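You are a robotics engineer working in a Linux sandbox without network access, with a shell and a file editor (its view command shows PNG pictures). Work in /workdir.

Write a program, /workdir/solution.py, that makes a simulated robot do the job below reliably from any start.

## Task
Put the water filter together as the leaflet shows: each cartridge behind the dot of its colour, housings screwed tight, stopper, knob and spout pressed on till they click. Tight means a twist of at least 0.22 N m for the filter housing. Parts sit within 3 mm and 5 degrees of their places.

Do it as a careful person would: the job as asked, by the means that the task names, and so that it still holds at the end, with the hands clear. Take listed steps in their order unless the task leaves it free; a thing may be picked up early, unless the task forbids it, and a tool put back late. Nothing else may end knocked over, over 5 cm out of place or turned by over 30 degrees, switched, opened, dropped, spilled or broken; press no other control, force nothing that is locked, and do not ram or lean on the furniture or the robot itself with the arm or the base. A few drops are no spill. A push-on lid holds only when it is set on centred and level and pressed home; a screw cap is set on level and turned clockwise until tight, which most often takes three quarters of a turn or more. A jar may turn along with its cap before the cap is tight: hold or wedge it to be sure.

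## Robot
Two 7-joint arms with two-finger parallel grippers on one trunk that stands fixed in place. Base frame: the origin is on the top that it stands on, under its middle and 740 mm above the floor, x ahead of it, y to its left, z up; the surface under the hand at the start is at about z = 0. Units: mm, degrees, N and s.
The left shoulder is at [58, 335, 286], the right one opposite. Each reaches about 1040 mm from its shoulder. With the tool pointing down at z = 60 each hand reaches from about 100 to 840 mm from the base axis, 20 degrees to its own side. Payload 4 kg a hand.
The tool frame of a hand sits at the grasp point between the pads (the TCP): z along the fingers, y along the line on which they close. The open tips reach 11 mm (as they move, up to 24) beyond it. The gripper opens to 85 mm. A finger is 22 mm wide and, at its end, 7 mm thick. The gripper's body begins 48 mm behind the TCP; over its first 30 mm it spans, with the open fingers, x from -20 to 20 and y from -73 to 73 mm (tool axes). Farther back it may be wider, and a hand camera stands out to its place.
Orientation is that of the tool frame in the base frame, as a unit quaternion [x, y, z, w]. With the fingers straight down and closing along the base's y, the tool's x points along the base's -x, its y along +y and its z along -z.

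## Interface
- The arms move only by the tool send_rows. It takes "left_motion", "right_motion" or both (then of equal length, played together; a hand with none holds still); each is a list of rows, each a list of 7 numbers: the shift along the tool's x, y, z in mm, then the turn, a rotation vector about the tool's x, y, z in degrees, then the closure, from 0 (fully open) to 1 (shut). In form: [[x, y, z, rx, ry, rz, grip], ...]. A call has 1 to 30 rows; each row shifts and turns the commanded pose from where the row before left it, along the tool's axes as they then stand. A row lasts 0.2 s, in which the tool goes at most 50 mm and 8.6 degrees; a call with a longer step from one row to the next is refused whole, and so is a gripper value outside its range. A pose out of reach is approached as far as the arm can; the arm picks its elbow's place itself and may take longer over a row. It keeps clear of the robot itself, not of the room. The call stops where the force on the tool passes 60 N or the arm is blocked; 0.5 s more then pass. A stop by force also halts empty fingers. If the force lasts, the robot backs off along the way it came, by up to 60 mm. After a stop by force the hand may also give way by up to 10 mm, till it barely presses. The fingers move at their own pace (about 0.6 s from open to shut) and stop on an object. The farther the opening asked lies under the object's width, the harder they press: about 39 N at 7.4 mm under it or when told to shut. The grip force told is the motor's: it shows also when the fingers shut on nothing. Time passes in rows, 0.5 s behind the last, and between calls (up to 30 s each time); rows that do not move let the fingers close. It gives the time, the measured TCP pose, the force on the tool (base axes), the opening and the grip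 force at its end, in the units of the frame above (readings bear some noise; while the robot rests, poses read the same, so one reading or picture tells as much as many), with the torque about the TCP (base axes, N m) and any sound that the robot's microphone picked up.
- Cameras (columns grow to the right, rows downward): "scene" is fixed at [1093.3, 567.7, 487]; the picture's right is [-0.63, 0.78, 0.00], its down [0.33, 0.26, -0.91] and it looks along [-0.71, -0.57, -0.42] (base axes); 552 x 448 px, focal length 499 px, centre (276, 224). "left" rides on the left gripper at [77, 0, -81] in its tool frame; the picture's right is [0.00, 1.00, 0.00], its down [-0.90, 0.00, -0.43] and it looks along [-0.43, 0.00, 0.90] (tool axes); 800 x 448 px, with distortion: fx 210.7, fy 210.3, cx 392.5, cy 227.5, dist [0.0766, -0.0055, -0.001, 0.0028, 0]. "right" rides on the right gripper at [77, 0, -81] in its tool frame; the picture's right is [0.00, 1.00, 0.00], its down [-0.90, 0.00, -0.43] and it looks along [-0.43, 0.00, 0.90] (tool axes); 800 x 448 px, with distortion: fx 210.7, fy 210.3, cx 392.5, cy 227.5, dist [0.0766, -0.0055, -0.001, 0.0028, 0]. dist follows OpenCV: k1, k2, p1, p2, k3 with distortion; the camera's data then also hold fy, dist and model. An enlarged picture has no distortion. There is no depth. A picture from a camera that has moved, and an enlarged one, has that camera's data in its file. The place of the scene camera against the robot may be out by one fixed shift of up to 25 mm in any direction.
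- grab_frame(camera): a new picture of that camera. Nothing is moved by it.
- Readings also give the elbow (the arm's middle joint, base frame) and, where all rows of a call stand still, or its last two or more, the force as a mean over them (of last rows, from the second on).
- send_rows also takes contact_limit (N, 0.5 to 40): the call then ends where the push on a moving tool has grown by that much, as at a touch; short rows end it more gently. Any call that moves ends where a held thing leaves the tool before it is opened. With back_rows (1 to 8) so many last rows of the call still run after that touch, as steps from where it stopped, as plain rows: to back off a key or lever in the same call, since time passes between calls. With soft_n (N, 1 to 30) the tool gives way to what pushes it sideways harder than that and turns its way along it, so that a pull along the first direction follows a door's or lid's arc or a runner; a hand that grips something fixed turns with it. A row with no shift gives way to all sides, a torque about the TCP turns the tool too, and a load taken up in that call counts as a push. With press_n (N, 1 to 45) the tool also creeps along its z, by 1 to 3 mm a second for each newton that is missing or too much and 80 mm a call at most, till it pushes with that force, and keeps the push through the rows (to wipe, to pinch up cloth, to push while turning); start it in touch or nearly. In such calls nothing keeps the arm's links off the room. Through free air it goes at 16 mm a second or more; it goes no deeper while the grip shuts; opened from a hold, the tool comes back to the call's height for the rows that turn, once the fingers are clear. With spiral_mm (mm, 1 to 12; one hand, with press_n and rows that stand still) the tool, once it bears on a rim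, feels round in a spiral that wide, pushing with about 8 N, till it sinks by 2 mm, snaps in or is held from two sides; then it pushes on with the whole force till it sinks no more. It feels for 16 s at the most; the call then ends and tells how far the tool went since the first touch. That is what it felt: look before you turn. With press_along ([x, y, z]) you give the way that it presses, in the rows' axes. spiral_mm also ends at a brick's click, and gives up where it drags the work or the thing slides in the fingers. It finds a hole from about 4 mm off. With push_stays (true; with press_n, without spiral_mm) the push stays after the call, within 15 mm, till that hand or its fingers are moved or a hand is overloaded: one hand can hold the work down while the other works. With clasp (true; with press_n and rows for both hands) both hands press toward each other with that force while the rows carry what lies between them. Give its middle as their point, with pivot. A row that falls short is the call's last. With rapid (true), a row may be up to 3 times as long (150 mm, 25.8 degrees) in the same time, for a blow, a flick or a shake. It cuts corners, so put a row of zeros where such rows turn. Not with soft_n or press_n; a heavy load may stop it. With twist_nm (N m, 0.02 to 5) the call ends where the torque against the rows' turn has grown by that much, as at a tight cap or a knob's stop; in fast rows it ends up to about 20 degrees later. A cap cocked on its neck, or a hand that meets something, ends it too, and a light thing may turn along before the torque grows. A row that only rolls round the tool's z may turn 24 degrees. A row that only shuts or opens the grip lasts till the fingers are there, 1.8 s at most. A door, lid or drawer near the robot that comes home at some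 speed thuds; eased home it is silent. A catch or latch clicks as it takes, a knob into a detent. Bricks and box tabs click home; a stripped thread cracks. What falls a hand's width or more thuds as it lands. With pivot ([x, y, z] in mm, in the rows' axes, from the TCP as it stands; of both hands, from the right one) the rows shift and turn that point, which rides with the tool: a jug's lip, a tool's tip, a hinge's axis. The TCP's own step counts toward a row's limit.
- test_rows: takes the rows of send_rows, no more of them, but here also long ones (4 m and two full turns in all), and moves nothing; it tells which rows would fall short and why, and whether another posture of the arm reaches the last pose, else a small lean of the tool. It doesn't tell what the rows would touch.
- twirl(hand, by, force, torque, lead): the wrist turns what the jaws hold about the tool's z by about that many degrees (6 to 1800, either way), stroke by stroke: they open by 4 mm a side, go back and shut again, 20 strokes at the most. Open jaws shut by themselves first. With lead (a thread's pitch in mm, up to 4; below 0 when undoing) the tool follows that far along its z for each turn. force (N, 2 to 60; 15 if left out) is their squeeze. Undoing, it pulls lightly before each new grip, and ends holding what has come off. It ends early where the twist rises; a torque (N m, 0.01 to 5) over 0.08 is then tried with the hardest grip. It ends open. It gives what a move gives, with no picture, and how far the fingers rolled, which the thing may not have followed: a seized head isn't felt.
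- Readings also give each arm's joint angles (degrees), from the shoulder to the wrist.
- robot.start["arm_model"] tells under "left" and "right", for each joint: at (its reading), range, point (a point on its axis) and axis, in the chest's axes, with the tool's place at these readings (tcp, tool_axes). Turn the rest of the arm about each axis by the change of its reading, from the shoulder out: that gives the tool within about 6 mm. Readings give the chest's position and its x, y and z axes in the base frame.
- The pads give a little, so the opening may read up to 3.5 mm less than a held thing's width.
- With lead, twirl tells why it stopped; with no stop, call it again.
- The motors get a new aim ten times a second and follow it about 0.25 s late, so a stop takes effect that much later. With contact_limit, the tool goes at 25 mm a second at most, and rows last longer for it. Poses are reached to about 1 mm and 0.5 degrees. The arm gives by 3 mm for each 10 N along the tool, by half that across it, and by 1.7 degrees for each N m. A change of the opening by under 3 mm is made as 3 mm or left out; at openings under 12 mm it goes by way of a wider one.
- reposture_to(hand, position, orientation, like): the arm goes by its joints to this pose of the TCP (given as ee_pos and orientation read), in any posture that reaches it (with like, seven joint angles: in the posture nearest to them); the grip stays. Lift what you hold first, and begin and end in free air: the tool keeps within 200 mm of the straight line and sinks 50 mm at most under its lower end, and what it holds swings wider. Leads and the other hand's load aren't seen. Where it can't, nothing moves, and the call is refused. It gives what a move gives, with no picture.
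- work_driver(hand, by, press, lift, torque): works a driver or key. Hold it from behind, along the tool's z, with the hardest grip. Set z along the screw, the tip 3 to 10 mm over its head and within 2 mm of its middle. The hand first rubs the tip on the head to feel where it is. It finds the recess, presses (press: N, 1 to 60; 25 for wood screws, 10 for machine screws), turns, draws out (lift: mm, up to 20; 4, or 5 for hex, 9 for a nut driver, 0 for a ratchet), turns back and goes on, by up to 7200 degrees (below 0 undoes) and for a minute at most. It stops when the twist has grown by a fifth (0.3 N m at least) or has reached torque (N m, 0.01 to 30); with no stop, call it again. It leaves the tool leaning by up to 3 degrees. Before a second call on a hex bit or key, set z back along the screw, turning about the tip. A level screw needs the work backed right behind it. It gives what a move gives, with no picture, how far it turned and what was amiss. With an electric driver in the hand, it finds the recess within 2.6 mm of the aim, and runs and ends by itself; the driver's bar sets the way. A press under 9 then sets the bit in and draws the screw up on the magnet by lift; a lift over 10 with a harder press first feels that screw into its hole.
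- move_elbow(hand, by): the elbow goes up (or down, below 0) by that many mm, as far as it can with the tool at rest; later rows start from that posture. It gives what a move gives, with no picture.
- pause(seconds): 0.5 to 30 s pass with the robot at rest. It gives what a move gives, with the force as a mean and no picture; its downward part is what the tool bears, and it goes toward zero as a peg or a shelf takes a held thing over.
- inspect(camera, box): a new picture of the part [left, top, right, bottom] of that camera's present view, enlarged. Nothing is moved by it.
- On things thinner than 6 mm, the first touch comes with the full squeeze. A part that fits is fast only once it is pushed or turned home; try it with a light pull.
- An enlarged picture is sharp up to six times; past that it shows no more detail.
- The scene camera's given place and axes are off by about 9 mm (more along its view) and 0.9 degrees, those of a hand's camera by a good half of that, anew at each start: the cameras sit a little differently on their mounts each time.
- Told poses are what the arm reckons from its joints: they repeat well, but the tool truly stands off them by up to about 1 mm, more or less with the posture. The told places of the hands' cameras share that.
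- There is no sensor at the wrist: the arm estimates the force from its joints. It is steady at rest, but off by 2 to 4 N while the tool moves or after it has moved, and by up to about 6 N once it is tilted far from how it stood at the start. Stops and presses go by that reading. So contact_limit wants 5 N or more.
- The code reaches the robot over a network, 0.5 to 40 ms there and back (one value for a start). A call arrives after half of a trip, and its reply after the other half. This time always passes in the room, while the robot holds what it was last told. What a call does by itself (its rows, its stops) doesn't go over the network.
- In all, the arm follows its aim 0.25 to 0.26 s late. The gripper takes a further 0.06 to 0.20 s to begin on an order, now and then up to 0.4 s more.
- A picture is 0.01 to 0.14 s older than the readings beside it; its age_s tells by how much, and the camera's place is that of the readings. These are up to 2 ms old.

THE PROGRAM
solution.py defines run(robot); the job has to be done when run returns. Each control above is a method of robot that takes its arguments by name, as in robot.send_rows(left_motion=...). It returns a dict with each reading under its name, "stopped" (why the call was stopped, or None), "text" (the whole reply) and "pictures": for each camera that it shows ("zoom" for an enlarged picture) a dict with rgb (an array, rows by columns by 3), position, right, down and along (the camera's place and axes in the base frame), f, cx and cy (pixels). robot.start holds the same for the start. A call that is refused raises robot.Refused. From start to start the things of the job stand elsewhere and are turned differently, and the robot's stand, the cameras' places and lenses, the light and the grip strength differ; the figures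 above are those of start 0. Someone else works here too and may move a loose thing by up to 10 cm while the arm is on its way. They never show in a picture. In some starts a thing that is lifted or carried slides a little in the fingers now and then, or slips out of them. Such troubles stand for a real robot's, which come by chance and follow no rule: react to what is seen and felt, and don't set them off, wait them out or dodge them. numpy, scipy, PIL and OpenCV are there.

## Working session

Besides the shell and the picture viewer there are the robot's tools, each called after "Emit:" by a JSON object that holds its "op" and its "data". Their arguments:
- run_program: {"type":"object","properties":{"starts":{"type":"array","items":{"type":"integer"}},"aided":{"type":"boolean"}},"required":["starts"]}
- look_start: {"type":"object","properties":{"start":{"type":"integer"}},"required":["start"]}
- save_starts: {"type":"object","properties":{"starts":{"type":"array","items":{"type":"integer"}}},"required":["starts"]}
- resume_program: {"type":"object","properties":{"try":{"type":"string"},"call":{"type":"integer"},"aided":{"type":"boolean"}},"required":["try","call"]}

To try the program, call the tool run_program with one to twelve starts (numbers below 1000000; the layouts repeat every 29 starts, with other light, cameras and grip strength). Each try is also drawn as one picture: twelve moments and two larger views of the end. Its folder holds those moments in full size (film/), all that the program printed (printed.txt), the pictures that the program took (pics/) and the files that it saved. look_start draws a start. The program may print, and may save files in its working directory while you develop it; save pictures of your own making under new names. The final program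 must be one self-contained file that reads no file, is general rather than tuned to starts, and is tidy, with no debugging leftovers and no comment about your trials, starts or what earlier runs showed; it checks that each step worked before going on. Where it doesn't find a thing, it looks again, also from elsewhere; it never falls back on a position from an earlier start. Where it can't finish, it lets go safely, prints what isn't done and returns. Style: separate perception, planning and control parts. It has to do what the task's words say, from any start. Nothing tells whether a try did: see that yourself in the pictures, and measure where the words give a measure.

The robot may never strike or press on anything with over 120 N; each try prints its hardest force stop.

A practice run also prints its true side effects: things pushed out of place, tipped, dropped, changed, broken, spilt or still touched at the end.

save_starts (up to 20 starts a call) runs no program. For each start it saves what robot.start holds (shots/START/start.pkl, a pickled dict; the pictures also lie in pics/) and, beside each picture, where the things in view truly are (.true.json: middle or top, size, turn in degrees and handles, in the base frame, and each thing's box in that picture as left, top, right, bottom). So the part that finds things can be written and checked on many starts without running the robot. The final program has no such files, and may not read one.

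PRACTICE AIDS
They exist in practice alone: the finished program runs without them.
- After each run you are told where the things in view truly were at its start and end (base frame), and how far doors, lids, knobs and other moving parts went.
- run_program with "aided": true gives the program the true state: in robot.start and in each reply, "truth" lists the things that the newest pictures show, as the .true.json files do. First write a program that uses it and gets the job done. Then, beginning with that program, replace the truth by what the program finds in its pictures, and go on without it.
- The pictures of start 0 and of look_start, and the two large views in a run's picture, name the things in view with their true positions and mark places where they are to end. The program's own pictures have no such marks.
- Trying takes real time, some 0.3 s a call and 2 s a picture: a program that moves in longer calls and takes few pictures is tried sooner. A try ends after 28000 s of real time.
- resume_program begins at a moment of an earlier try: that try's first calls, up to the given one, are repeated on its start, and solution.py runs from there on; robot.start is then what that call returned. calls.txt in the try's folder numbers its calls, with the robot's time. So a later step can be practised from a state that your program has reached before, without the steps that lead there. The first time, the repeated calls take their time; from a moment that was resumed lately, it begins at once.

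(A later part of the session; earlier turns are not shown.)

```bash
cd /workdir; cat src/40_control.py src/41_looking.py
```

```text
# ======================================================================
# Control: the robot's arms, grippers and cameras
# ======================================================================

class Trouble(Exception):
    """A step did not go as planned."""


class Rig:
    """Thin layer over the robot's calls that keeps its latest readings."""

    def __init__(self, robot):
        self.robot, self.state, self.clicks = robot, robot.start, 0
        chest = Pose(self.state["chest position"], np.array(self.state["chest axes"]).T)
        self.arms = {hand: Arm(self.state["arm_model"][hand], chest) for hand in HANDS}
        self.closure = {hand: 0.0 for hand in HANDS}
        self.calibrations = {hand: Calibration(self.arms[hand]) for hand in HANDS}
        shots = {hand: self.shot(hand, self.state["pictures"][hand]) for hand in HANDS}
        self.lenses = {hand: self.calibrations[hand].view(shots[hand]) for hand in HANDS}
        self.mounts = {hand: shots[hand].tool.inv() @ shots[hand].camera for hand in HANDS}

    def call(self, name, **arguments):
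        """Makes a call that moves; tells why it stopped, if it did."""
        try:
            self.state = getattr(self.robot, name)(**arguments)
        except self.robot.Refused as refusal:
            raise Trouble(f"the robot refused {name}: {refusal}") from refusal
        self.clicks += any(sound in str(self.state.get("heard")) for sound in ("snap", "click"))
        return self.state["stopped"]

    def told_pose(self, hand):
        return Pose(self.state[hand + "_ee_pos"], Rotation.from_quat(self.state[hand + "_orientation"]).as_matrix())

    def pose(self, hand):
        return self.calibrations[hand].correction(self.joints()[hand]) @ self.told_pose(hand)

    def joints(self):
        return {hand: np.array(self.state[hand + "_joint angles"], float) for hand in HANDS}

    def width(self, hand):
        return float(np.clip(self.state[hand + "_gripper_width"], 0, FULL_OPENING))

    def rows(self, hand, steps, **options):
        """Plays steps of six numbers in the tool frame, keeping the grip."""
        rows = [[*map(float, step), self.closure[hand]] for step in steps]
        for first in range(0, len(rows), 30):
            if self.call("send_rows", **{hand + "_motion": rows[first:first + 30]}, **options):
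                return self.state["stopped"]
        return None

    def line(self, hand, target, stride=30.0, **options):
        """Straight move of the tool, at most `stride` mm a row."""
        start = self.pose(hand)
        distance, angle = start.gap(target)
        count = int(max(1, np.ceil(distance / stride), np.ceil(angle / 6)))
        poses = [start.toward(target, i / count) for i in range(count + 1)]
        steps = [a.inv() @ b for a, b in zip(poses, poses[1:])]
        return self.rows(hand, [[*step.p, *rotvec(step.R)] for step in steps], **options)

    def roll(self, hand, degrees):
        count = int(np.ceil(abs(degrees) / 20))
        return self.rows(hand, [[0, 0, 0, 0, 0, degrees / count]] * count) if count else None

    def rest(self, hand, count=1, **options):
        return self.rows(hand, [np.zeros(6)] * count, **options)

    def push(self, hand, force, **options):
        """Presses straight down with a force."""
        return self.rest(hand, 3, press_n=force, press_along=(-self.pose(hand).R[2]).tolist(), **options)

    def set_opening(self, hand, opening):
        self.closure[hand] = float(np.clip(1 - opening / FULL_OPENING, 0, 1))
        return self.rest(hand)

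    def twirl(self, hand, **arguments):
        stopped = self.call("twirl", hand=hand, **arguments)
        self.closure[hand] = 1 - self.width(hand) / FULL_OPENING
        return stopped

    def swing(self, hand, goal):
        """Move by the joints to a posture, in pieces that the robot plays without detours."""
        arm, now = self.arms[hand], self.joints()[hand]
        path = arm.forward(np.linspace(now, goal, 11))[2]
        bows = np.linalg.norm(path - np.linspace(path[0], path[-1], 11), axis=1).max()
        if bows < 120 and path[:, 2].min() > path[[0, -1], 2].min() - 30:
            pose = arm.pose(goal)
            try:
                return self.call("reposture_to", hand=hand, position=pose.p.tolist(),
                                 orientation=Rotation.from_matrix(pose.R).as_quat().tolist(), like=goal.tolist())
            except Trouble:
                if np.abs(goal - now).max() < 12:
                    raise
        return self.swing(hand, (now + goal) / 2) or self.swing(hand, goal)

    def camera(self, hand, tool):
        return tool @ self.mounts[hand] @ self.calibrations[hand].offset

    def shot(self, hand, picture):
        return Shot(picture, hand, self.told_pose(hand), self.joints()[hand], self.width(hand))

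    def wide_shot(self, hand):
        return self.shot(hand, self.robot.grab_frame(camera=hand)["pictures"][hand])

    def close_shot(self, hand, points, margin):
        """Enlarged picture that holds the points and a margin about them."""
        lens, around = self.lenses[hand], points[:, None] + margin * np.vstack([np.eye(3), -np.eye(3)])
        pixels = lens.project(around.reshape(-1, 3), self.camera(hand, self.pose(hand)))
        low, high = np.maximum(pixels.min(0), 0), np.minimum(pixels.max(0), lens.size)
        if (high - low).min() < 12:
            return self.wide_shot(hand)
        box = [int(v) for v in (*low, *high)]
        return self.shot(hand, self.robot.inspect(camera=hand, box=box)["pictures"]["zoom"])

    def wide_view(self, hand):
        return self.calibrations[hand].view(self.wide_shot(hand))

    def close_view(self, hand, points, margin=12.0):
        return self.calibrations[hand].view(self.close_shot(hand, points, margin))


# ======================================================================
# Control: moving about and looking
# ======================================================================

class Scout:
    """Moves one arm at a time through free air, the other parked, and keeps the scene up to date."""

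    def __init__(self, robot):
        self.rig, self.scene, self.hand, self.unseen = Rig(robot), None, None, []

    @property
    def tool(self):
        return self.rig.pose(self.hand)

    def planner(self, hand=None, without=None):
        """A planner for a hand, with the other one where it will be while this one works."""
        hand, joints, solids = hand or self.hand, self.rig.joints(), self.scene.solids(without) + self.unseen
        if hand != self.hand:
            joints[self.hand] = Planner(self.rig.arms, joints, self.hand, solids).parking()
        return Planner(self.rig.arms, joints, hand, solids)

    def travel(self, posture, spheres=None, without=None):
        spheres = hand_spheres(self.rig.width(self.hand)) if spheres is None else spheres
        for _ in range(4):
            route = self.planner(without=without).route(posture, spheres)
            if route is None:
                break
            for waypoint in route:
                stopped = self.rig.swing(self.hand, waypoint)
                if stopped:
                    raise Trouble(stopped)
                if waypoint is not route[-1] and np.abs(self.rig.joints()[self.hand] - waypoint).max() > 8:
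                    break
            else:
                return
        raise Trouble(f"no clear way for the {self.hand} arm")

    def park(self):
        self.travel(self.planner().parking())

    def use(self, hand):
        if hand != self.hand:
            self.park()
            self.hand = hand

    def viewpoints(self, hand, point, distance, used_yaws=(), apart=120, pitches=(0, 20, -15)):
        """Tool poses from which a hand's camera looks at a point, turned well away from some yaws."""
        focus = self.rig.mounts[hand].apply(EZ * distance)
        turns = [tool_down(yaw, pitch) for yaw in range(0, 360, 20) for pitch in pitches
                 if all(abs((yaw - used + 180) % 360 - 180) >= apart for used in used_yaws)]
        tools = [Pose(point - R @ focus, R) for R in turns]
        return [tool for tool in tools if tool.p[2] > 170]

    def go_look(self, tools):
        """Takes the hand, opened, to the easiest of some poses; tells whether it got there."""
        found = tools and self.planner().best_view(tools)
        if not found:
            return False
        try:
            self.travel(found[0], hand_spheres(FULL_OPENING))
        except Trouble as trouble:
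            print("Could not look from there:", trouble)
            return False
        self.rig.set_opening(self.hand, FULL_OPENING)
        return True

    def look_at(self, point, distance, count):
        """Wide views of a point from `count` sides, by the other hand where the present one can't."""
        views, yaws = [], []
        for hand in (self.hand, other_hand(self.hand)):
            while len(views) < count:
                tools = self.viewpoints(hand, point, distance, yaws)
                if not tools or not self.planner(hand).best_view(tools):
                    break
                self.use(hand)
                if not self.go_look(tools):
                    break
                views.append(self.rig.wide_view(hand))
                yaws = [heading(-self.tool.R[:, 0])]
        return views

    def find_base(self):
        """Finds the base roughly, lifting the hands for a wider view if need be."""
        base = find_base(list(self.rig.lenses.values()))
        for _ in range(2):
            if base is None:
                for hand in HANDS:
                    self.rig.line(hand, self.rig.pose(hand).shifted([-30, 0, 70]), contact_limit=15)
                base = find_base([self.rig.wide_view(hand) for hand in HANDS])
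        if base is None:
            raise Trouble("the filter's base is nowhere to be seen")
        return base

    def look_about(self):
        """Takes close shots of the base's marks from all sides and wide shots of the table; returns both lists."""
        base, rig, hand, close, wide, yaws = self.scene.base, self.rig, self.hand, [], [], []
        marks = np.array([[*mark, DECK] for mark, _ in MARKS])
        rims = base.apply(marks[:, None] + circle(15, 4))

        def shows_marks(tool):
            return replace(rig.lenses[hand], pose=rig.camera(hand, tool)).sees(rims).all(1).sum() >= 4

        for x, distance, pitch in (0, 390, 0), (0, 390, 0), (-60, 280, 20), (60, 300, -15), (30, 270, 0), (-30, 320, 25):
            for apart in (120, 55, 25, 0):
                tools = self.viewpoints(hand, base.apply([x, -40, DECK]), distance, yaws, apart, [pitch])
                if self.go_look([tool for tool in tools if shows_marks(tool)]):
                    yaws.append(heading(-self.tool.R[:, 0]))
                    close.append(rig.close_shot(hand, base.apply(marks), 65))
                    wide += [rig.wide_shot(hand)] if distance > 350 else []
                    break
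        for x in (-300, 300):
            if self.go_look(self.viewpoints(hand, base.apply([x, -60, 0]), 400)):
                wide.append(rig.wide_shot(hand))
        return close, wide

    def calibrate(self):
        """Measures the base's pose and the errors of arms and cameras; returns wide views of the table."""
        rig, scene, close, wide = self.rig, self.scene, [], []
        for hand in HANDS:
            self.use(hand)
            for shots, more in zip((close, wide), self.look_about()):
                shots += more
        for search in (True, True, False):
            scene.base, rig.calibrations, seen = adjust(close, scene.base, rig.calibrations, search)
        if min(seen.values()) < 10:
            raise Trouble("the base's marks are not to be made out")
        for hand, calibration in rig.calibrations.items():
            calibration.gains = white_balance([calibration.view(shot) for shot in wide if shot.hand == hand], scene.base)
        return [rig.calibrations[shot.hand].view(shot) for shot in wide]

    def get_to_know(self):
        """Finds the base and all things; returns the colours of the dots."""
        scene = self.scene = Scene(self.find_base())
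        self.unseen = [Solid(scene.base @ Pose([50, 250, 135]), (320, 170, 135)), Solid(Pose(EZ * 70), (2000, 2000, 70))]
        self.hand = "right"
        views = self.calibrate()
        scene.survey(views)
        if not all(thing.pose for thing in scene.things):
            scene.survey(views + self.look_everywhere())
        self.unseen = [] if scene.of_kind(LEAFLET)[0].pose else self.unseen[:1]
        return read_dots(views, scene.base)

    def look_everywhere(self):
        return [view for x, y in ((-330, 0), (-200, -200), (0, 0), (120, -200), (330, -30))
                for view in self.look_at(self.scene.base.apply([x, y, 0]), 350, 1)]

    def seek(self, thing, near):
        """Looks for a thing that is not where it was, first about a point and then all over the table."""
        scene, thing.pose = self.scene, None
        views = self.look_at(near * [1, 1, 0], 340, 2)
        scene.review(views)
        if not (views and scene.find(thing.kind, views, scene.around(near, 179), 0.42)):
            views += self.look_everywhere()
            scene.review(views)
            if not scene.find(thing.kind, views, TABLE_AREA):
                raise Trouble(f"a {thing.kind.name} is nowhere to be seen")

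    def study(self, thing, views=()):
        """Refits a resting thing in a new close picture, along with earlier ones; returns it, or None if it's gone."""
        kind, hiders = thing.kind, self.scene.solids(thing)
        view = self.rig.close_view(self.hand, thing.pose.apply(kind.hull))
        pose, quality = fit(kind, [view], thing.pose, *freedom(kind, thing.pose, 2.5), hiders, fine=0.25)
        if quality < PRESENT:
            return None
        if views and np.linalg.norm(pose.apply(kind.middle) - thing.middle) < 4:
            pose, _ = fit(kind, [*views, view], thing.pose, *freedom(kind, thing.pose, 2.0), hiders, fine=0.25)
        thing.pose = pose
        return view

    def sits_home(self, thing, seat, view=None):
        """Whether a picture shows a thing at its final place on a seat."""
        kind = thing.kind
        view = view or self.rig.close_view(self.hand, seat.home.apply(kind.hull))
        pose, quality = fit(kind, [view], seat.home, [0.6, 0.6, 3, 1, 1, 0 if kind.round else 3], np.eye(3),
                            self.scene.solids(thing), fine=0.25)
        distance, angle = seat.home.gap(pose)
        return quality > PRESENT and distance < 3.5 and angle < 4.5
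```

```bash
cd /workdir; cat src/42_handling.py src/50_job.py
```

```text
# ======================================================================
# Control: picking, placing and fastening
# ======================================================================

TOUCH = 8.0                             # N, ends a guarded move
PRESS_FORCES = (18, 24, 30, 37, 45)     # N, tried in turn till a part clicks
TIGHT = 0.45                            # N m, twice what a housing needs
THREAD_PITCH = 3.0


@dataclass
class Hold:
    """A thing in the hand: its pose in the tool frame, and where it was taken from."""
    thing: Thing
    grip: Grip
    pose: Pose
    source: Pose


class Fitter(Scout):
    """Handles the parts."""

    def __init__(self, robot):
        super().__init__(robot)
        self.hold, self.last_seen = None, {}

    def move(self, target, stride=30.0, **options):
        stopped = self.rig.line(self.hand, target, stride, **options)
        self.check_hold()
        if stopped and "contact_limit" not in options:
            raise Trouble(stopped)
        return stopped

    def lose(self, thing, point, why):
        thing.pose, self.last_seen[thing] = None, point
        raise Trouble(f"the {thing.kind.name} {why}")

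    def check_hold(self):
        hold = self.hold
        if hold and self.rig.width(self.hand) < max(hold.grip.width - 8, 3):
            self.hold = None
            self.lose(hold.thing, self.tool.p, "slipped out of the fingers")

    def back_off(self):
        """Takes the empty hand into free air."""
        tool, spheres = self.tool, hand_spheres(self.rig.width(self.hand))
        planner = self.planner()
        if planner.hand_clearance([tool], spheres)[0] < FREE_AIR:
            way = planner.way_out(tool, spheres, [-tool.z, EZ], 30)
            self.move(tool.shifted(way[0] if way else -70 * tool.z), 5, contact_limit=20)

    def reach_for(self, thing, pick):
        """Brings the open fingers about a thing, looking from afar and from near."""
        rig, hand, grip = self.rig, self.hand, pick.grip
        thing.pose = pick.source
        rig.set_opening(hand, grip.opening)
        self.travel(pick.posture)
        rig.rest(hand)
        if self.scene.review([rig.wide_view(hand)], thing):
            raise Trouble("something has been moved")
        views = [self.confirm(thing, [], 7)]
        aim = thing.pose @ grip.pose
        self.move(aim.shifted(pick.approach))
        for back in (24, 8, 0):
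            if self.move(aim.backed(back), 4, contact_limit=TOUCH) and self.tool.gap(aim)[0] > 2.5:
                self.lose(thing, thing.middle, "was met by the fingers too early")
        self.confirm(thing, views, 4)
        aim = thing.pose @ grip.pose
        if self.tool.gap(aim)[0] > 1.5:
            self.move(aim, 2, contact_limit=TOUCH)

    def confirm(self, thing, views, tolerance):
        """Takes a close look at a thing that is about to be gripped, and returns that view."""
        before = thing.middle
        view = self.study(thing, views)
        if view is None:
            self.lose(thing, before, "is not where it was")
        if np.linalg.norm(thing.middle - before) > tolerance:
            raise Trouble(f"the {thing.kind.name} is a little off where it was")
        return view

    def take(self, thing, pick):
        """Grips a thing; a ring is so thin that the fingertips first feel for what it lies on."""
        rig, hand, grip = self.rig, self.hand, pick.grip
        self.reach_for(thing, pick)
        if thing.kind is RING:
            if self.move((thing.pose @ grip.pose).raised(-6.5), 1, contact_limit=6):
                thing.pose = thing.pose.raised(self.tool.p[2] - fingertip(grip.opening) + 2 - thing.middle[2])
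            self.move(self.tool.raised(0.9))
        rig.set_opening(hand, 0)
        rig.rest(hand)
        if abs(rig.width(hand) - grip.width + 0.5) > 3.5:
            rig.set_opening(hand, grip.opening)
            self.lose(thing, thing.middle, "is not between the fingers as it should be")
        residual = (self.tool.inv() @ thing.pose @ grip.pose).p * [1, 0, 1]
        self.hold = Hold(thing, grip, grip.pose.inv().shifted(residual), thing.pose)

    def lift(self, pick):
        """Lifts the held thing clear; tells whether it came, which a part that is fast does not."""
        start = self.tool
        if self.move(start.shifted(unit(pick.lift) * 14), 1.5, contact_limit=TOUCH):
            self.move(start)
            return False
        self.move(start.shifted(pick.lift), 20)
        return True

    def study_hold(self):
        """Measures how the held thing lies in the hand, since it may have slid."""
        hold, tool, kind = self.hold, self.tool, self.hold.thing.kind
        prior = tool @ hold.pose
        view = self.rig.close_view(self.hand, prior.apply(kind.hull), 16)
        spread = np.array([1.0, 0.3, 3.0, 0.4, 1.5, 0.5] if hold.grip.upright else [3.0, 0.3, 3.0, 0.5, 3.0, 0.5])
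        if kind is RING:
            spread = np.array([1.0, 0.7, 0.7, 2.0, 3.0, 0.0])
        fits = [fit(kind, [view], prior, spread * wider, tool.R, coarse=2.0 * wider ** 0.5, fine=0.25)
                for wider in (1, 3)]
        pose, quality = fits[fits[1][1] > fits[0][1] + 0.08]
        if quality > PRESENT:
            hold.pose = tool.inv() @ pose

    def carry(self, targets):
        """Brings the held thing over the easiest of the targets."""
        hold, kind = self.hold, self.hold.thing.kind
        planner = self.planner(without=hold.thing)
        placement = plan_placement(planner, self.scene.thing_solids(hold.thing), kind, hold.grip, targets, planner.now)
        if placement is None:
            raise Trouble(f"no way to set the {kind.name} down there")
        try:
            self.travel(placement.posture, laden(kind, hold.pose, hold.grip.width), hold.thing)
        finally:
            self.check_hold()
        self.move((placement.target @ hold.pose.inv()).shifted(placement.hover))
        return placement

    def lower(self, placement, first_touch):
        """Lowers the held thing till it bears on something, feeling for the opening if it stops on a rim.

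        `first_touch` tells how far above its target it may first meet anything.
        """
        hold, kind, rig = self.hold, self.hold.thing.kind, self.rig
        for _ in range(3):
            self.study_hold()
            aim = placement.target @ hold.pose.inv()

            def height():
                return self.tool.p[2] - aim.p[2]

            self.move(aim.shifted(placement.hover))
            stages = [first_touch + 20, first_touch + 6] + ([18, 8] if first_touch > 30 else [])
            for stage in stages + [0 if kind is RING else -5]:
                if self.move(aim.raised(min(stage, placement.hover[2])), 5 if stage > 0 else 2, contact_limit=TOUCH):
                    break
            if first_touch > 5 and 1.5 < height() < 20:
                rig.push(self.hand, 10, soft_n=3)
            if first_touch > 5 and 3.2 < height() < 20:
                rig.push(self.hand, 10, spiral_mm=5)
            self.check_hold()
            if height() < (3.2 if first_touch > 5 else 8):
                return
            self.move(self.tool.raised(placement.hover[2] - height()), 15)
        raise Trouble(f"the {kind.name} does not go down into its place")

    def let_go(self, pose, retreat):
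        """Releases the held thing, which is at a pose, and draws back."""
        hold, self.hold = self.hold, None
        hold.thing.pose = pose
        if self.rig.width(self.hand) < hold.grip.width + 6:
            self.rig.set_opening(self.hand, hold.grip.width + 9)
        start = self.tool
        self.move(start.shifted(unit(retreat) * 12), 4)
        self.move(start.shifted(retreat), 20)

    def set_down(self, targets):
        placement = self.carry(targets)
        self.lower(placement, 0)
        self.let_go(placement.target, placement.retreat)

    def press_home(self):
        """Pushes down ever harder; tells whether something clicked."""
        before = self.rig.clicks
        for force in PRESS_FORCES:
            self.rig.push(self.hand, force, soft_n=3)
            if self.rig.clicks > before:
                return True
        return False

    def press_from_above(self, thing, seat):
        """Presses a loose part home with the shut fingertips; tells whether it clicked."""
        top = seat.loose.apply(EZ * (thing.kind.hull[:, 2].max() + fingertip(0)))
        planner = self.planner(without=thing)
        tools = [Pose(top, R) for R in [tool_down(yaw) for yaw in range(0, 360, 15)]]
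        options = [(planner.posture([tool.raised(50), tool]), tool) for tool, room
                   in zip(tools, planner.hand_clearance(tools, hand_spheres(0))) if room > 8]
        options = [(*found, tool) for found, tool in options if found]
        if not options:
            raise Trouble(f"no way to press on the {thing.kind.name}")
        _, posture, tool = min(options, key=lambda option: option[0])
        self.rig.set_opening(self.hand, 0)
        self.travel(posture)
        self.move(tool.raised(10), 20)
        before = self.rig.clicks
        self.move(tool.raised(-4), 2, contact_limit=TOUCH)
        clicked = self.rig.clicks > before or self.press_home()
        self.move(tool.raised(70), 15)
        self.rig.set_opening(self.hand, FULL_OPENING)
        return clicked

    def screw_tight(self):
        """Turns the held housing till the twist is high enough; tells whether it got there."""
        rig, hand = self.rig, self.hand
        for by in (1000, 400):
            stopped = rig.twirl(hand, by=by, force=40, torque=TIGHT, lead=THREAD_PITCH)
            if stopped:
                break
        roll = rig.joints()[hand][6]
        rig.roll(hand, (roll.clip(-140, 140) - roll) * rig.arms[hand].signs[6])
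        return "torque" in str(stopped)

    def put_away(self):
        """Sets whatever the hand holds down safely and takes the hand into free air."""
        if self.hold:
            hold, scene = self.hold, self.scene
            way = self.planner(without=hold.thing).way_out(
                self.tool, laden(hold.thing.kind, hold.pose, hold.grip.width), [EZ], 0)
            self.move(self.tool.shifted(way[0] if way else EZ * 100), 3, contact_limit=15)
            spots = [Pose(spot) @ resting(hold.thing.kind, hold.source.R) for spot in spare_spots(scene, hold.thing, self.tool.p)]
            for targets in [[hold.source]] + [[pose.turned(turn(EZ, yaw), pose.p) for yaw in range(0, 360, 30)]
                                              for pose in spots]:
                try:
                    if self.hold:
                        self.set_down(targets)
                except Trouble as trouble:
                    print("Could not put it there:", trouble)
        if self.hold:
            self.move(self.tool.raised(-self.tool.p[2]), 3, contact_limit=TOUCH)
            self.let_go(self.tool @ self.hold.pose, -70 * self.tool.z)
        self.back_off()


# ======================================================================
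# The job
# ======================================================================

ATTEMPTS = 7
ARM_CHANGE = 9.0


class Assembler(Fitter):
    """Fills the base's seats in the leaflet's order."""

    def __init__(self, robot):
        super().__init__(robot)
        self.steps = []

    def plan(self, thing, options, goals):
        planners = {hand: (self.planner(hand, thing), ARM_CHANGE * (hand != self.hand))
                    for hand in (self.hand, other_hand(self.hand))}
        return plan_transfer(planners, self.scene.thing_solids(thing), thing, options, goals)

    def plan_mounting(self, thing, seat):
        """A transfer to the seat; a housing is only ever turned from above, so it is only taken so."""
        kind = thing.kind
        upright = [grip for grip in GRIPS[kind] if grip.upright]
        if kind is SPOUT:
            return (self.plan(thing, upright, [[seat.loose]])
                    or not seat.holds(thing) and self.plan(thing, GRIPS[kind], [[seat.loose], spins(seat.loose)]))
        return self.plan(thing, upright if kind is HOUSING else GRIPS[kind], [spins(seat.loose)])

    def plan_regrip(self, thing):
        """A transfer to a spare spot, from where a thing can be taken in a better way."""
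        kind = thing.kind
        spots = spare_spots(self.scene, thing, thing.middle * [1, 1, 0])
        stands = [] if kind in (STOPPER, SPOUT) else [[Pose(spot) @ rest for rest in spins(Pose(np.zeros(3)))]
                                                      for spot in spots]
        plan = self.plan(thing, GRIPS[kind], stands)
        lying = [[Pose(spot) @ pose for rest in fallen(kind)[:-1:3] for pose in lookalikes(kind, rest)[::12]]
                 for spot in spots]
        return plan or self.plan(thing, GRIPS[kind], lying)

    def candidates(self, seat):
        """The loose things that can fill a seat, the handiest first."""
        things = [thing for thing in self.scene.of_kind(seat.kind) if not thing.mounted]
        for thing in things:
            if not thing.pose:
                self.seek(thing, self.last_seen.get(thing, self.scene.base.p))
        return sorted(things, key=lambda thing: np.linalg.norm(thing.middle - seat.home.p)
                      + 1000 * (abs(thing.pose.z[2]) < 0.9))

    def fill(self, seat):
        """Mounts a part on a seat, by way of a regrip or two where it lies badly."""
        for _ in range(3):
            things = self.candidates(seat)
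            for thing in things:
                plan = self.plan_mounting(thing, seat)
                if plan and (self.mount(thing, seat, *plan) or seat.part):
                    return
                if plan:
                    break
            else:
                self.regrip(things)

    def regrip(self, things):
        for thing in things:
            plan = self.plan_regrip(thing)
            if plan:
                hand, pick, targets = plan
                self.use(hand)
                self.take(thing, pick)
                if not self.lift(pick):
                    self.let_go(thing.pose, pick.approach)
                    raise Trouble(f"the {thing.kind.name} is caught on something")
                return self.set_down(targets)
        raise Trouble(f"no way to take the {things[0].kind.name}")

    def mount(self, thing, seat, hand, pick, targets):
        """Brings a thing to its seat and fastens it; returns False where it has to be gripped anew for that."""
        kind, seated = thing.kind, seat.holds(thing)
        self.use(hand)
        self.take(thing, pick)
        clicks = self.rig.clicks
        if self.lift(pick):
            placement = self.carry(targets)
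            self.lower(placement, seat.mouth.p[2] - seat.loose.p[2])
            pose, retreat, fast = placement.target, placement.retreat, self.rig.clicks > clicks
        elif seated:
            pose, retreat, fast = thing.pose, pick.approach, True
        else:
            self.let_go(thing.pose, pick.approach)
            raise Trouble(f"the {kind.name} is caught on something")
        if kind is HOUSING:
            fast = self.screw_tight()
        elif kind is SPOUT and pick.grip.upright:
            fast = fast or self.press_home()
        self.let_go(pose, retreat)
        if kind is SPOUT and not pick.grip.upright:
            return False
        if kind in (KNOB, STOPPER):
            fast = fast or self.press_from_above(thing, seat)
        if not self.sits_home(thing, seat):
            self.lose(thing, seat.home.p, "does not sit in its place")
        if not fast and kind in (KNOB, STOPPER, HOUSING, SPOUT):
            raise Trouble(f"the {kind.name} is not fast yet")
        thing.pose, thing.mounted, seat.part = seat.home, True, thing
        return True

    def audit(self):
        """Checks that the rings and cartridges, which are not fastened, still sit where no housing covers them."""
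        seats = [seat for step in self.steps[1:3] for seat, cover in zip(step, self.steps[3])
                 if seat.part and not cover.part]
        if seats and self.go_look(self.viewpoints(self.hand, self.scene.base.apply([-25, 15, DECK]), 330)):
            for seat in seats:
                if not self.sits_home(seat.part, seat):
                    print(f"The {seat.name} has left its place.")
                    self.last_seen[seat.part] = seat.home.p
                    seat.part.pose, seat.part.mounted, seat.part = None, False, None

    def open_seats(self):
        """The empty seats of the first step that has any."""
        return next(filter(None, ([seat for seat in step if not seat.part] for step in self.steps)), [])

    def assemble(self):
        dots = self.get_to_know()
        self.steps = leaflet_steps(self.scene.base, dots)
        while self.open_seats():
            seats = self.open_seats()
            seat = min(seats, key=lambda seat: seat.attempts)
            if seat.attempts >= ATTEMPTS:
                raise Trouble(f"gave up on the {seat.name}")
            seat.attempts += 1
            try:
                self.fill(seat)
            except Trouble as trouble:
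                print(f"{seat.name}: {trouble}")
                self.put_away()
            if len(seats) == 1 and seat.kind not in (KNOB, STOPPER):
                self.audit()

    def leave(self):
        """Lets go of everything and takes the hands clear."""
        if self.hand:
            self.put_away()
            self.park()


def run(robot):
    assembler = Assembler(robot)
    for stage in (assembler.assemble, assembler.leave):
        try:
            stage()
        except Trouble as trouble:
            print("Stopped:", trouble)
    undone = [seat.name for step in assembler.steps for seat in step if not seat.part]
    if not assembler.steps:
        print("Not done: nothing is mounted.")
    else:
        print("Not done: " + ", ".join(undone) + "." if undone else "The filter is put together.")
```

```bash
cd /workdir; cat src/22_fit.py src/23_scene.py
```

```text
# ======================================================================
# Perception: finding things by their outlines
# ======================================================================

def unhidden(points, eye, solids):
    """Which points can be seen from the eye past the solids."""
    ahead = points[:, None] + unit(eye - points)[:, None] * np.array(
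        [0.7, 1.5, 3, 5, 8, 12, 17, 24, 33, 45, 60, 80, 105, 135, 170])[:, None]
    return clearance(solids, ahead, 0.0, enough=0.0) > -0.9


def outline(kind, pose, eye, count):
    """About `count` points and tangents, in the thing's own frame, of the edges seen from the eye."""
    eye, lines = pose.local(eye), []
    for solid in kind.solids:
        if solid.round:
            toward = solid.pose.local(eye) * [1, 1, 0]
            share = solid.half[0] / max(np.linalg.norm(toward), 1e-6)
            if share < 1 and solid.half[2] > 2.5:
                for side in (1, -1):
                    foot = solid.half[0] * (share * unit(toward)
                                            + side * np.sqrt(1 - share ** 2) * np.cross(EZ, unit(toward)))
                    lines.append(solid.pose.apply([foot - EZ * solid.half[2], foot + EZ * solid.half[2]]))
        else:
            lines += [solid.pose.apply(np.roll([[-1, a, b], [1, a, b]], axis, 1) * solid.half)
                      for axis in range(3) for a in (-1, 1) for b in (-1, 1)]
    length = sum(np.linalg.norm(b - a) for a, b in lines) + sum(2 * np.pi * radius for _, radius in kind.rims)
    spacing, points, tangents = 0.7 * length / count, [], []
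    for a, b in lines:
        n = int(round(np.linalg.norm(b - a) / spacing))
        points.append(a + (np.arange(n)[:, None] + 0.5) / max(n, 1) * (b - a))
        tangents.append(np.tile(unit(b - a), (n, 1)))
    for z, radius in kind.rims:
        spokes = circle(1, max(6, int(2 * np.pi * radius / spacing)))
        points.append(radius * spokes + EZ * z)
        tangents.append(np.cross(EZ, spokes))
    points, tangents = np.vstack(points), np.vstack(tangents)
    slant = np.linalg.norm(np.cross(tangents, unit(eye - points)), axis=1)
    keep = unhidden(points, eye, kind.solids) & (slant > 0.25)
    return points[keep], tangents[keep]


def edge_codes(view, pose, points, tangents):
    """What View.edges holds where an edge runs along each tangent."""
    along = unit(view.project(pose.apply(points + tangents)) - view.project(pose.apply(points)))
    return np.c_[along[:, 1] ** 2 - along[:, 0] ** 2, -2 * along[:, 0] * along[:, 1]].astype(np.float32)


def filling(kind):
    """Points within a thing, where a picture shows its colour."""
    if kind is RING:
        return circle(25.2, 12) + EZ * 2
    hull = kind.hull
    return kind.middle + 0.72 * (hull[::max(1, len(hull) // 12) | 1] - kind.middle)


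def scan(kind, overheads, pose, frame, shifts):
    """Scores of a thing shifted over a grid along the frame's x and y."""
    def gather(view, image, points):
        pixels, scale = view.project(points), view.focal[0] / view.pose.local(points)[:, 2:].clip(30)
        columns = np.rint(pixels[:, :1] + scale * shifts).astype(int).clip(0, view.size[0] - 1)
        rows = np.rint(pixels[:, 1:] - scale * shifts).astype(int).clip(0, view.size[1] - 1)
        return image.reshape(-1, *image.shape[2:]).take(columns[:, :, None] + view.size[0] * rows[:, None], 0)

    inner = pose.apply(filling(kind))
    shown = [gather(view, view.free, inner).mean(0) for view in overheads]
    best = np.argsort([-seen.mean() * unit(view.pose.p - pose.p)[2] for view, seen in zip(overheads, shown)])[:4]
    views = [overheads[i] for i in best if shown[i].max() > 0.5]
    colour = sum(gather(view, view.colour(kind.colour), inner).mean(0) for view in views)
    colour = colour / (sum(shown[i] for i in best) + 0.1)
    if colour.max() < 0.3:
        return 0 * colour
    total, seen = 0, 0.4
    for view in views:
        points, tangents = outline(kind, pose, view.pose.p, 70)
        found = gather(view, view.edges(1.2), pose.apply(points))
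        total = total + np.einsum("nxyc,nc->xy", found[..., :2], edge_codes(view, pose, points, tangents)) / len(points)
        seen = seen + found[..., 2].mean(0)
    return total / seen * colour


def search(kind, views, frame, area, rests, count):
    """Likely poses of a thing, best first, among the rests moved about an area (low and high corner) of the frame."""
    step, reach = (12.0, 120.0) if kind is LEAFLET else (3.0, 60.0)
    shifts, found = np.arange(-reach, reach + 1, step / (2 if kind is LEAFLET else 1)), []
    overheads = [view.overhead(frame) for view in views]
    low, high = np.array(area, float)
    tiles = [low[i] + (np.arange(n) + 0.5) * (high - low)[i] / n
             for i, n in enumerate(np.ceil((high - low) / (2 * reach)).astype(int))]
    for x in tiles[0]:
        for y in tiles[1]:
            poses = [frame @ Pose([x, y, 0]) @ rest for rest in rests]
            scores = np.array([scan(kind, overheads, pose, frame, shifts) for pose in poses])
            best = scores.max(0)
            for i, j in np.argwhere((best == maximum_filter(best, 7)) & (best > 0.1)):
                found.append((best[i, j], poses[scores[:, i, j].argmax()].shifted(frame.R @ [shifts[i], shifts[j], 0])))
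    return sorted(found, key=lambda match: -match[0])[:count]


def fit(kind, views, prior, spread, axes, hiders=(), start=None, coarse=2.0, fine=0.0):
    """Pose that lays a thing's outline on the edges in the views, and the share of it that lies on one.

    `spread` tells by how many mm and degrees, along and about the given axes, the thing may be off
    `prior`. The search draws poses at random and narrows in on the best, in ever finer pictures.
    """
    chance, middle = np.random.default_rng(0), prior.apply(kind.middle)
    spread, mean, scatter = np.array(spread, float), np.zeros(6), np.eye(6)
    if start is not None:
        mean = np.r_[start.apply(kind.middle) - middle, rotvec(start.R @ prior.R.T)].reshape(2, 3) @ axes
        mean = mean.ravel() / np.maximum(spread, 1e-6)

    def poses(draws):
        moves = (draws * spread).reshape(-1, 2, 3) @ axes.T
        turns = from_rotvec(moves[:, 1])
        return middle + moves[:, 0] + turns @ (prior.p - middle), turns @ prior.R

    def prepare(pose, size, blur):
        prepared = []
        for view in views:
            view = view.reduced(int(round(np.log2(max(size, 1e-3) / view.pixel_size(middle)))))
            points, tangents = outline(kind, pose, view.pose.p, 160)
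            keep = unhidden(pose.apply(points), view.pose.p, hiders) & view.sees(pose.apply(points))
            if keep.sum() > 12:
                prepared.append((view, view.edges(blur), points[keep], edge_codes(view, pose, points, tangents)[keep]))
        return prepared

    def match(prepared, p, R):
        return np.hstack([(sample(edges, view.project(p[:, None] + points @ R.transpose(0, 2, 1)))[..., :2]
                           * codes).sum(-1) for view, edges, points, codes in prepared])

    pose = start or prior
    for size, blur in [(coarse, 1.2), (coarse / 2, 1.2), (max(fine, coarse / 4), 0.8)] + [(fine, 0.8)] * (fine > 0):
        prepared = prepare(pose, size, blur)
        if not prepared:
            return prior, 0.0
        for _ in range(5):
            draws = chance.multivariate_normal(mean, scatter, 300)
            scores = match(prepared, *poses(draws)).mean(1) - 0.02 * np.log1p(draws ** 2).sum(1)
            elite = draws[np.argsort(-scores)[:30]]
            scatter = 0.3 * scatter + 0.7 * (elite - mean).T @ (elite - mean) / len(elite)
            mean = elite.mean(0)
        pose = Pose(*(value[0] for value in poses(mean[None])))
    return pose, float(ramp(match(prepared, pose.p[None], pose.R[None]), 0.1, 0.6).mean())


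def colour_share(kind, views, pose):
    inner = pose.apply(filling(kind))
    shown = sum(view.sees(inner).sum() for view in views)
    return sum(sample(view.colour(kind.colour), view.project(inner)).sum() for view in views) / (shown + 1e-3)


# ======================================================================
# Perception: the things on the table
# ======================================================================

# Areas are given by their low and high corner in the base's frame.
TABLE_AREA = np.array([[-600, -360], [600, 240]])
LEAFLET_AREA = np.array([[-100, 40], [200, 260]])
BASE_AREA = np.array([[-179, -59], [179, 59]])

# Matches in wide pictures that leave no doubt, and that are worth a closer look; a match in a close picture.
SURE, LIKELY, PRESENT = 0.5, 0.33, 0.28


@dataclass(eq=False)
class Thing:
    """One thing of the kit; its pose is None while it is not known."""
    kind: Kind
    pose: Pose = None
    quality: float = 0.0
    mounted: bool = False

    @property
    def solids(self):
        return [solid.placed(self.pose) for solid in self.kind.solids]

    @property
    def middle(self):
        return self.pose.apply(self.kind.middle)

    def overlaps(self, solids):
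        """Whether the thing's core lies in one of the solids."""
        core = filling(self.kind) if self.kind is RING else np.vstack([filling(self.kind), self.kind.middle])
        return (clearance(solids, self.pose.apply(core)[:, None], 0.0) < -1).mean() > 0.2


def resting(kind, R, level=0.0):
    """Pose of a thing turned by R that rests on a level, its middle over the origin."""
    return Pose([*-(R @ kind.middle)[:2], level - (kind.hull @ R[2]).min()], R)


def standing(kind, level=0.0):
    yaws = {LEAFLET: range(-18, 19, 3), BLOCK: range(0, 180, 6), BOARD: range(0, 180, 4), SPOUT: range(0, 360, 15)}
    return [resting(kind, turn(EZ, yaw), level) for yaw in yaws.get(kind, [0])]


def fallen(kind, level=0.0):
    """The ways in which a thing may lie."""
    if kind is RING:
        return []
    if kind is SPOUT:
        return [resting(kind, turn(EZ, yaw) @ turn(EY, 90 + slope) @ turn(EZ, side * roll), level)
                for yaw in range(0, 360, 12) for slope, roll in ((6, 90), (8, 116), (-6, 90)) for side in (1, -1)]
    slope = {HOUSING: 1.2, STOPPER: 0.0}.get(kind, 0.0)
    rests = [resting(kind, turn(EZ, yaw) @ turn(EY, 90 + slope), level)
             for yaw in range(0, 180 if kind.reversible else 360, 15)]
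    return rests + [resting(kind, turn(EX, 180), level)] * (not kind.reversible)


def freedom(kind, pose, sideways):
    """Spread and axes for `fit` of a thing that rests on something, known to `sideways` mm."""
    if abs(pose.z[2]) > 0.998 or kind is LEAFLET:
        return [sideways, sideways, 0.7, 0.3, 0.3, 0 if kind.round else 1.5 * sideways], np.eye(3)
    level = unit(np.cross(EZ, pose.z))
    return ([sideways, sideways, 0.6 * sideways, sideways, 0 if kind.round else 3 * sideways, 1.5 * sideways],
            np.c_[level, pose.z, np.cross(level, pose.z)] if abs(pose.z[2]) < 0.5 else np.eye(3))


def best_views(views, point):
    """The few views that show a point largest and most from above."""
    return sorted(views, key=lambda view: view.pixel_size(point) / unit(view.pose.p - point)[2] ** 2
                  + 99 * (not view.sees(point[None])[0]))[:4]


def rate(kind, views, pose, solids):
    """The thing that fits wide views best near a pose."""
    views = best_views(views, pose.apply(kind.middle))
    pose, quality = fit(kind, views, pose, *freedom(kind, pose, 3.0), solids, coarse=4.0)
    return Thing(kind, pose, quality * colour_share(kind, views, pose))


def distinct(things, solids):
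    """The things, best first, without those that take up the room of a solid or of a better one."""
    kept = []
    for thing in sorted(things, key=lambda thing: -thing.quality):
        if not thing.overlaps(solids + [solid for other in kept for solid in other.solids]):
            kept.append(thing)
    return kept


class Scene:
    """What is known of the table: the base's pose, the things about it and the pictures they were found in."""

    def __init__(self, base):
        self.base, self.things, self.views = base, [Thing(kind) for kind in KIT], []

    def of_kind(self, kind):
        return [thing for thing in self.things if thing.kind is kind]

    def solids(self, without=None):
        return room_solids(self.base) + self.thing_solids(without)

    def thing_solids(self, without=None):
        return [solid for thing in self.things if thing.pose and thing is not without for solid in thing.solids]

    def around(self, point, reach):
        return self.base.local(point)[:2] + np.array([[-reach], [reach]])

    def haunts(self, kind, area):
        """Where and how a kind of thing may rest in an area, likeliest first, as (area, rests)."""
        def within(patch):
            return (patch[0] < area[1]).all() and (area[0] < patch[1]).all()

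        if kind not in LEVELS:
            yield LEAFLET_AREA if kind is LEAFLET else area, standing(kind)
            return
        holder, level = HOLDERS.get(kind, (None, 0.0))
        for thing in self.of_kind(holder):
            if thing.pose and within(self.around(thing.middle, 119)):
                yield self.around(thing.middle, 119), standing(kind, level)
        yield area, standing(kind)
        yield area, fallen(kind)
        if within(BASE_AREA):
            yield BASE_AREA, standing(kind, LEVELS[kind][1]) + standing(kind, DECK) + fallen(kind, DECK)
        for thing in self.of_kind(BOARD) + self.of_kind(BLOCK):
            if thing.pose and within(self.around(thing.middle, 119)):
                top = thing.kind.hull[:, 2].max()
                yield self.around(thing.middle, 119), standing(kind, top) + fallen(kind, top)

    def find(self, kind, views, area, least=LIKELY):
        """Searches an area for the missing things of a kind; tells whether all are found."""
        missing, solids, found = [thing for thing in self.of_kind(kind) if not thing.pose], self.solids(), []
        for patch, rests in self.haunts(kind, area):
            if sum(match.quality > SURE for match in found) >= len(missing):
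                break
            poses = [pose for _, pose in (search(kind, views, self.base, patch, rests, 40) if rests else [])
                     if not Thing(kind, pose).overlaps(solids)][:3 + 2 * len(missing)]
            found = distinct(found + [rate(kind, views, pose, solids) for pose in poses], solids)
        for thing, match in zip(missing, found):
            if match.quality > least:
                thing.pose, thing.quality = match.pose, match.quality
        return all(thing.pose for thing in missing)

    def survey(self, views):
        """Searches the table for whatever is missing; the spout, which is slow to match, first by its block."""
        self.views = views
        for kind in dict.fromkeys(KIT):
            block = self.of_kind(BLOCK)[0]
            if not (kind is SPOUT and block.pose and self.find(kind, views, self.around(block.middle, 119))):
                self.find(kind, views, TABLE_AREA)

    def in_sight(self, view, thing):
        """Whether a view would show most of a thing, large enough to tell it."""
        points = thing.pose.apply(outline(thing.kind, thing.pose, view.pose.p, 60)[0])
        shown = view.sees(points) & unhidden(points, view.pose.p, self.thing_solids(thing))
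        return shown.mean() > 0.75 and view.pixel_size(thing.middle) < 1.9

    def review(self, views, without=None):
        """Follows loose things that the views show to have moved; tells whether any has."""
        moved = False
        for thing in self.things:
            if thing is without or thing.mounted or not thing.pose or thing.kind is LEAFLET:
                continue
            showing = [view for view in views if self.in_sight(view, thing)]
            if showing and rate(thing.kind, showing, thing.pose, self.solids(thing)).quality < 0.4 * LIKELY:
                before, thing.pose = thing.pose, None
                self.find(thing.kind, views, self.around(before.p, 119), SURE)
                thing.pose = thing.pose or before
                moved |= thing.pose.gap(before)[0] > 5
        return moved

    def is_bare(self, point, radius):
        """Whether the survey showed nothing but plain table, or a thing that is gone now, about a point."""
        patch = point + np.vstack([circle(radius * share, 24) for share in (0.3, 0.65, 1.0)])
        blue = [sample(view.colour("blue"), view.project(patch)).mean() for view in self.views if view.sees(patch).all()]
        return bool(blue) and min(blue) < 0.03
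```

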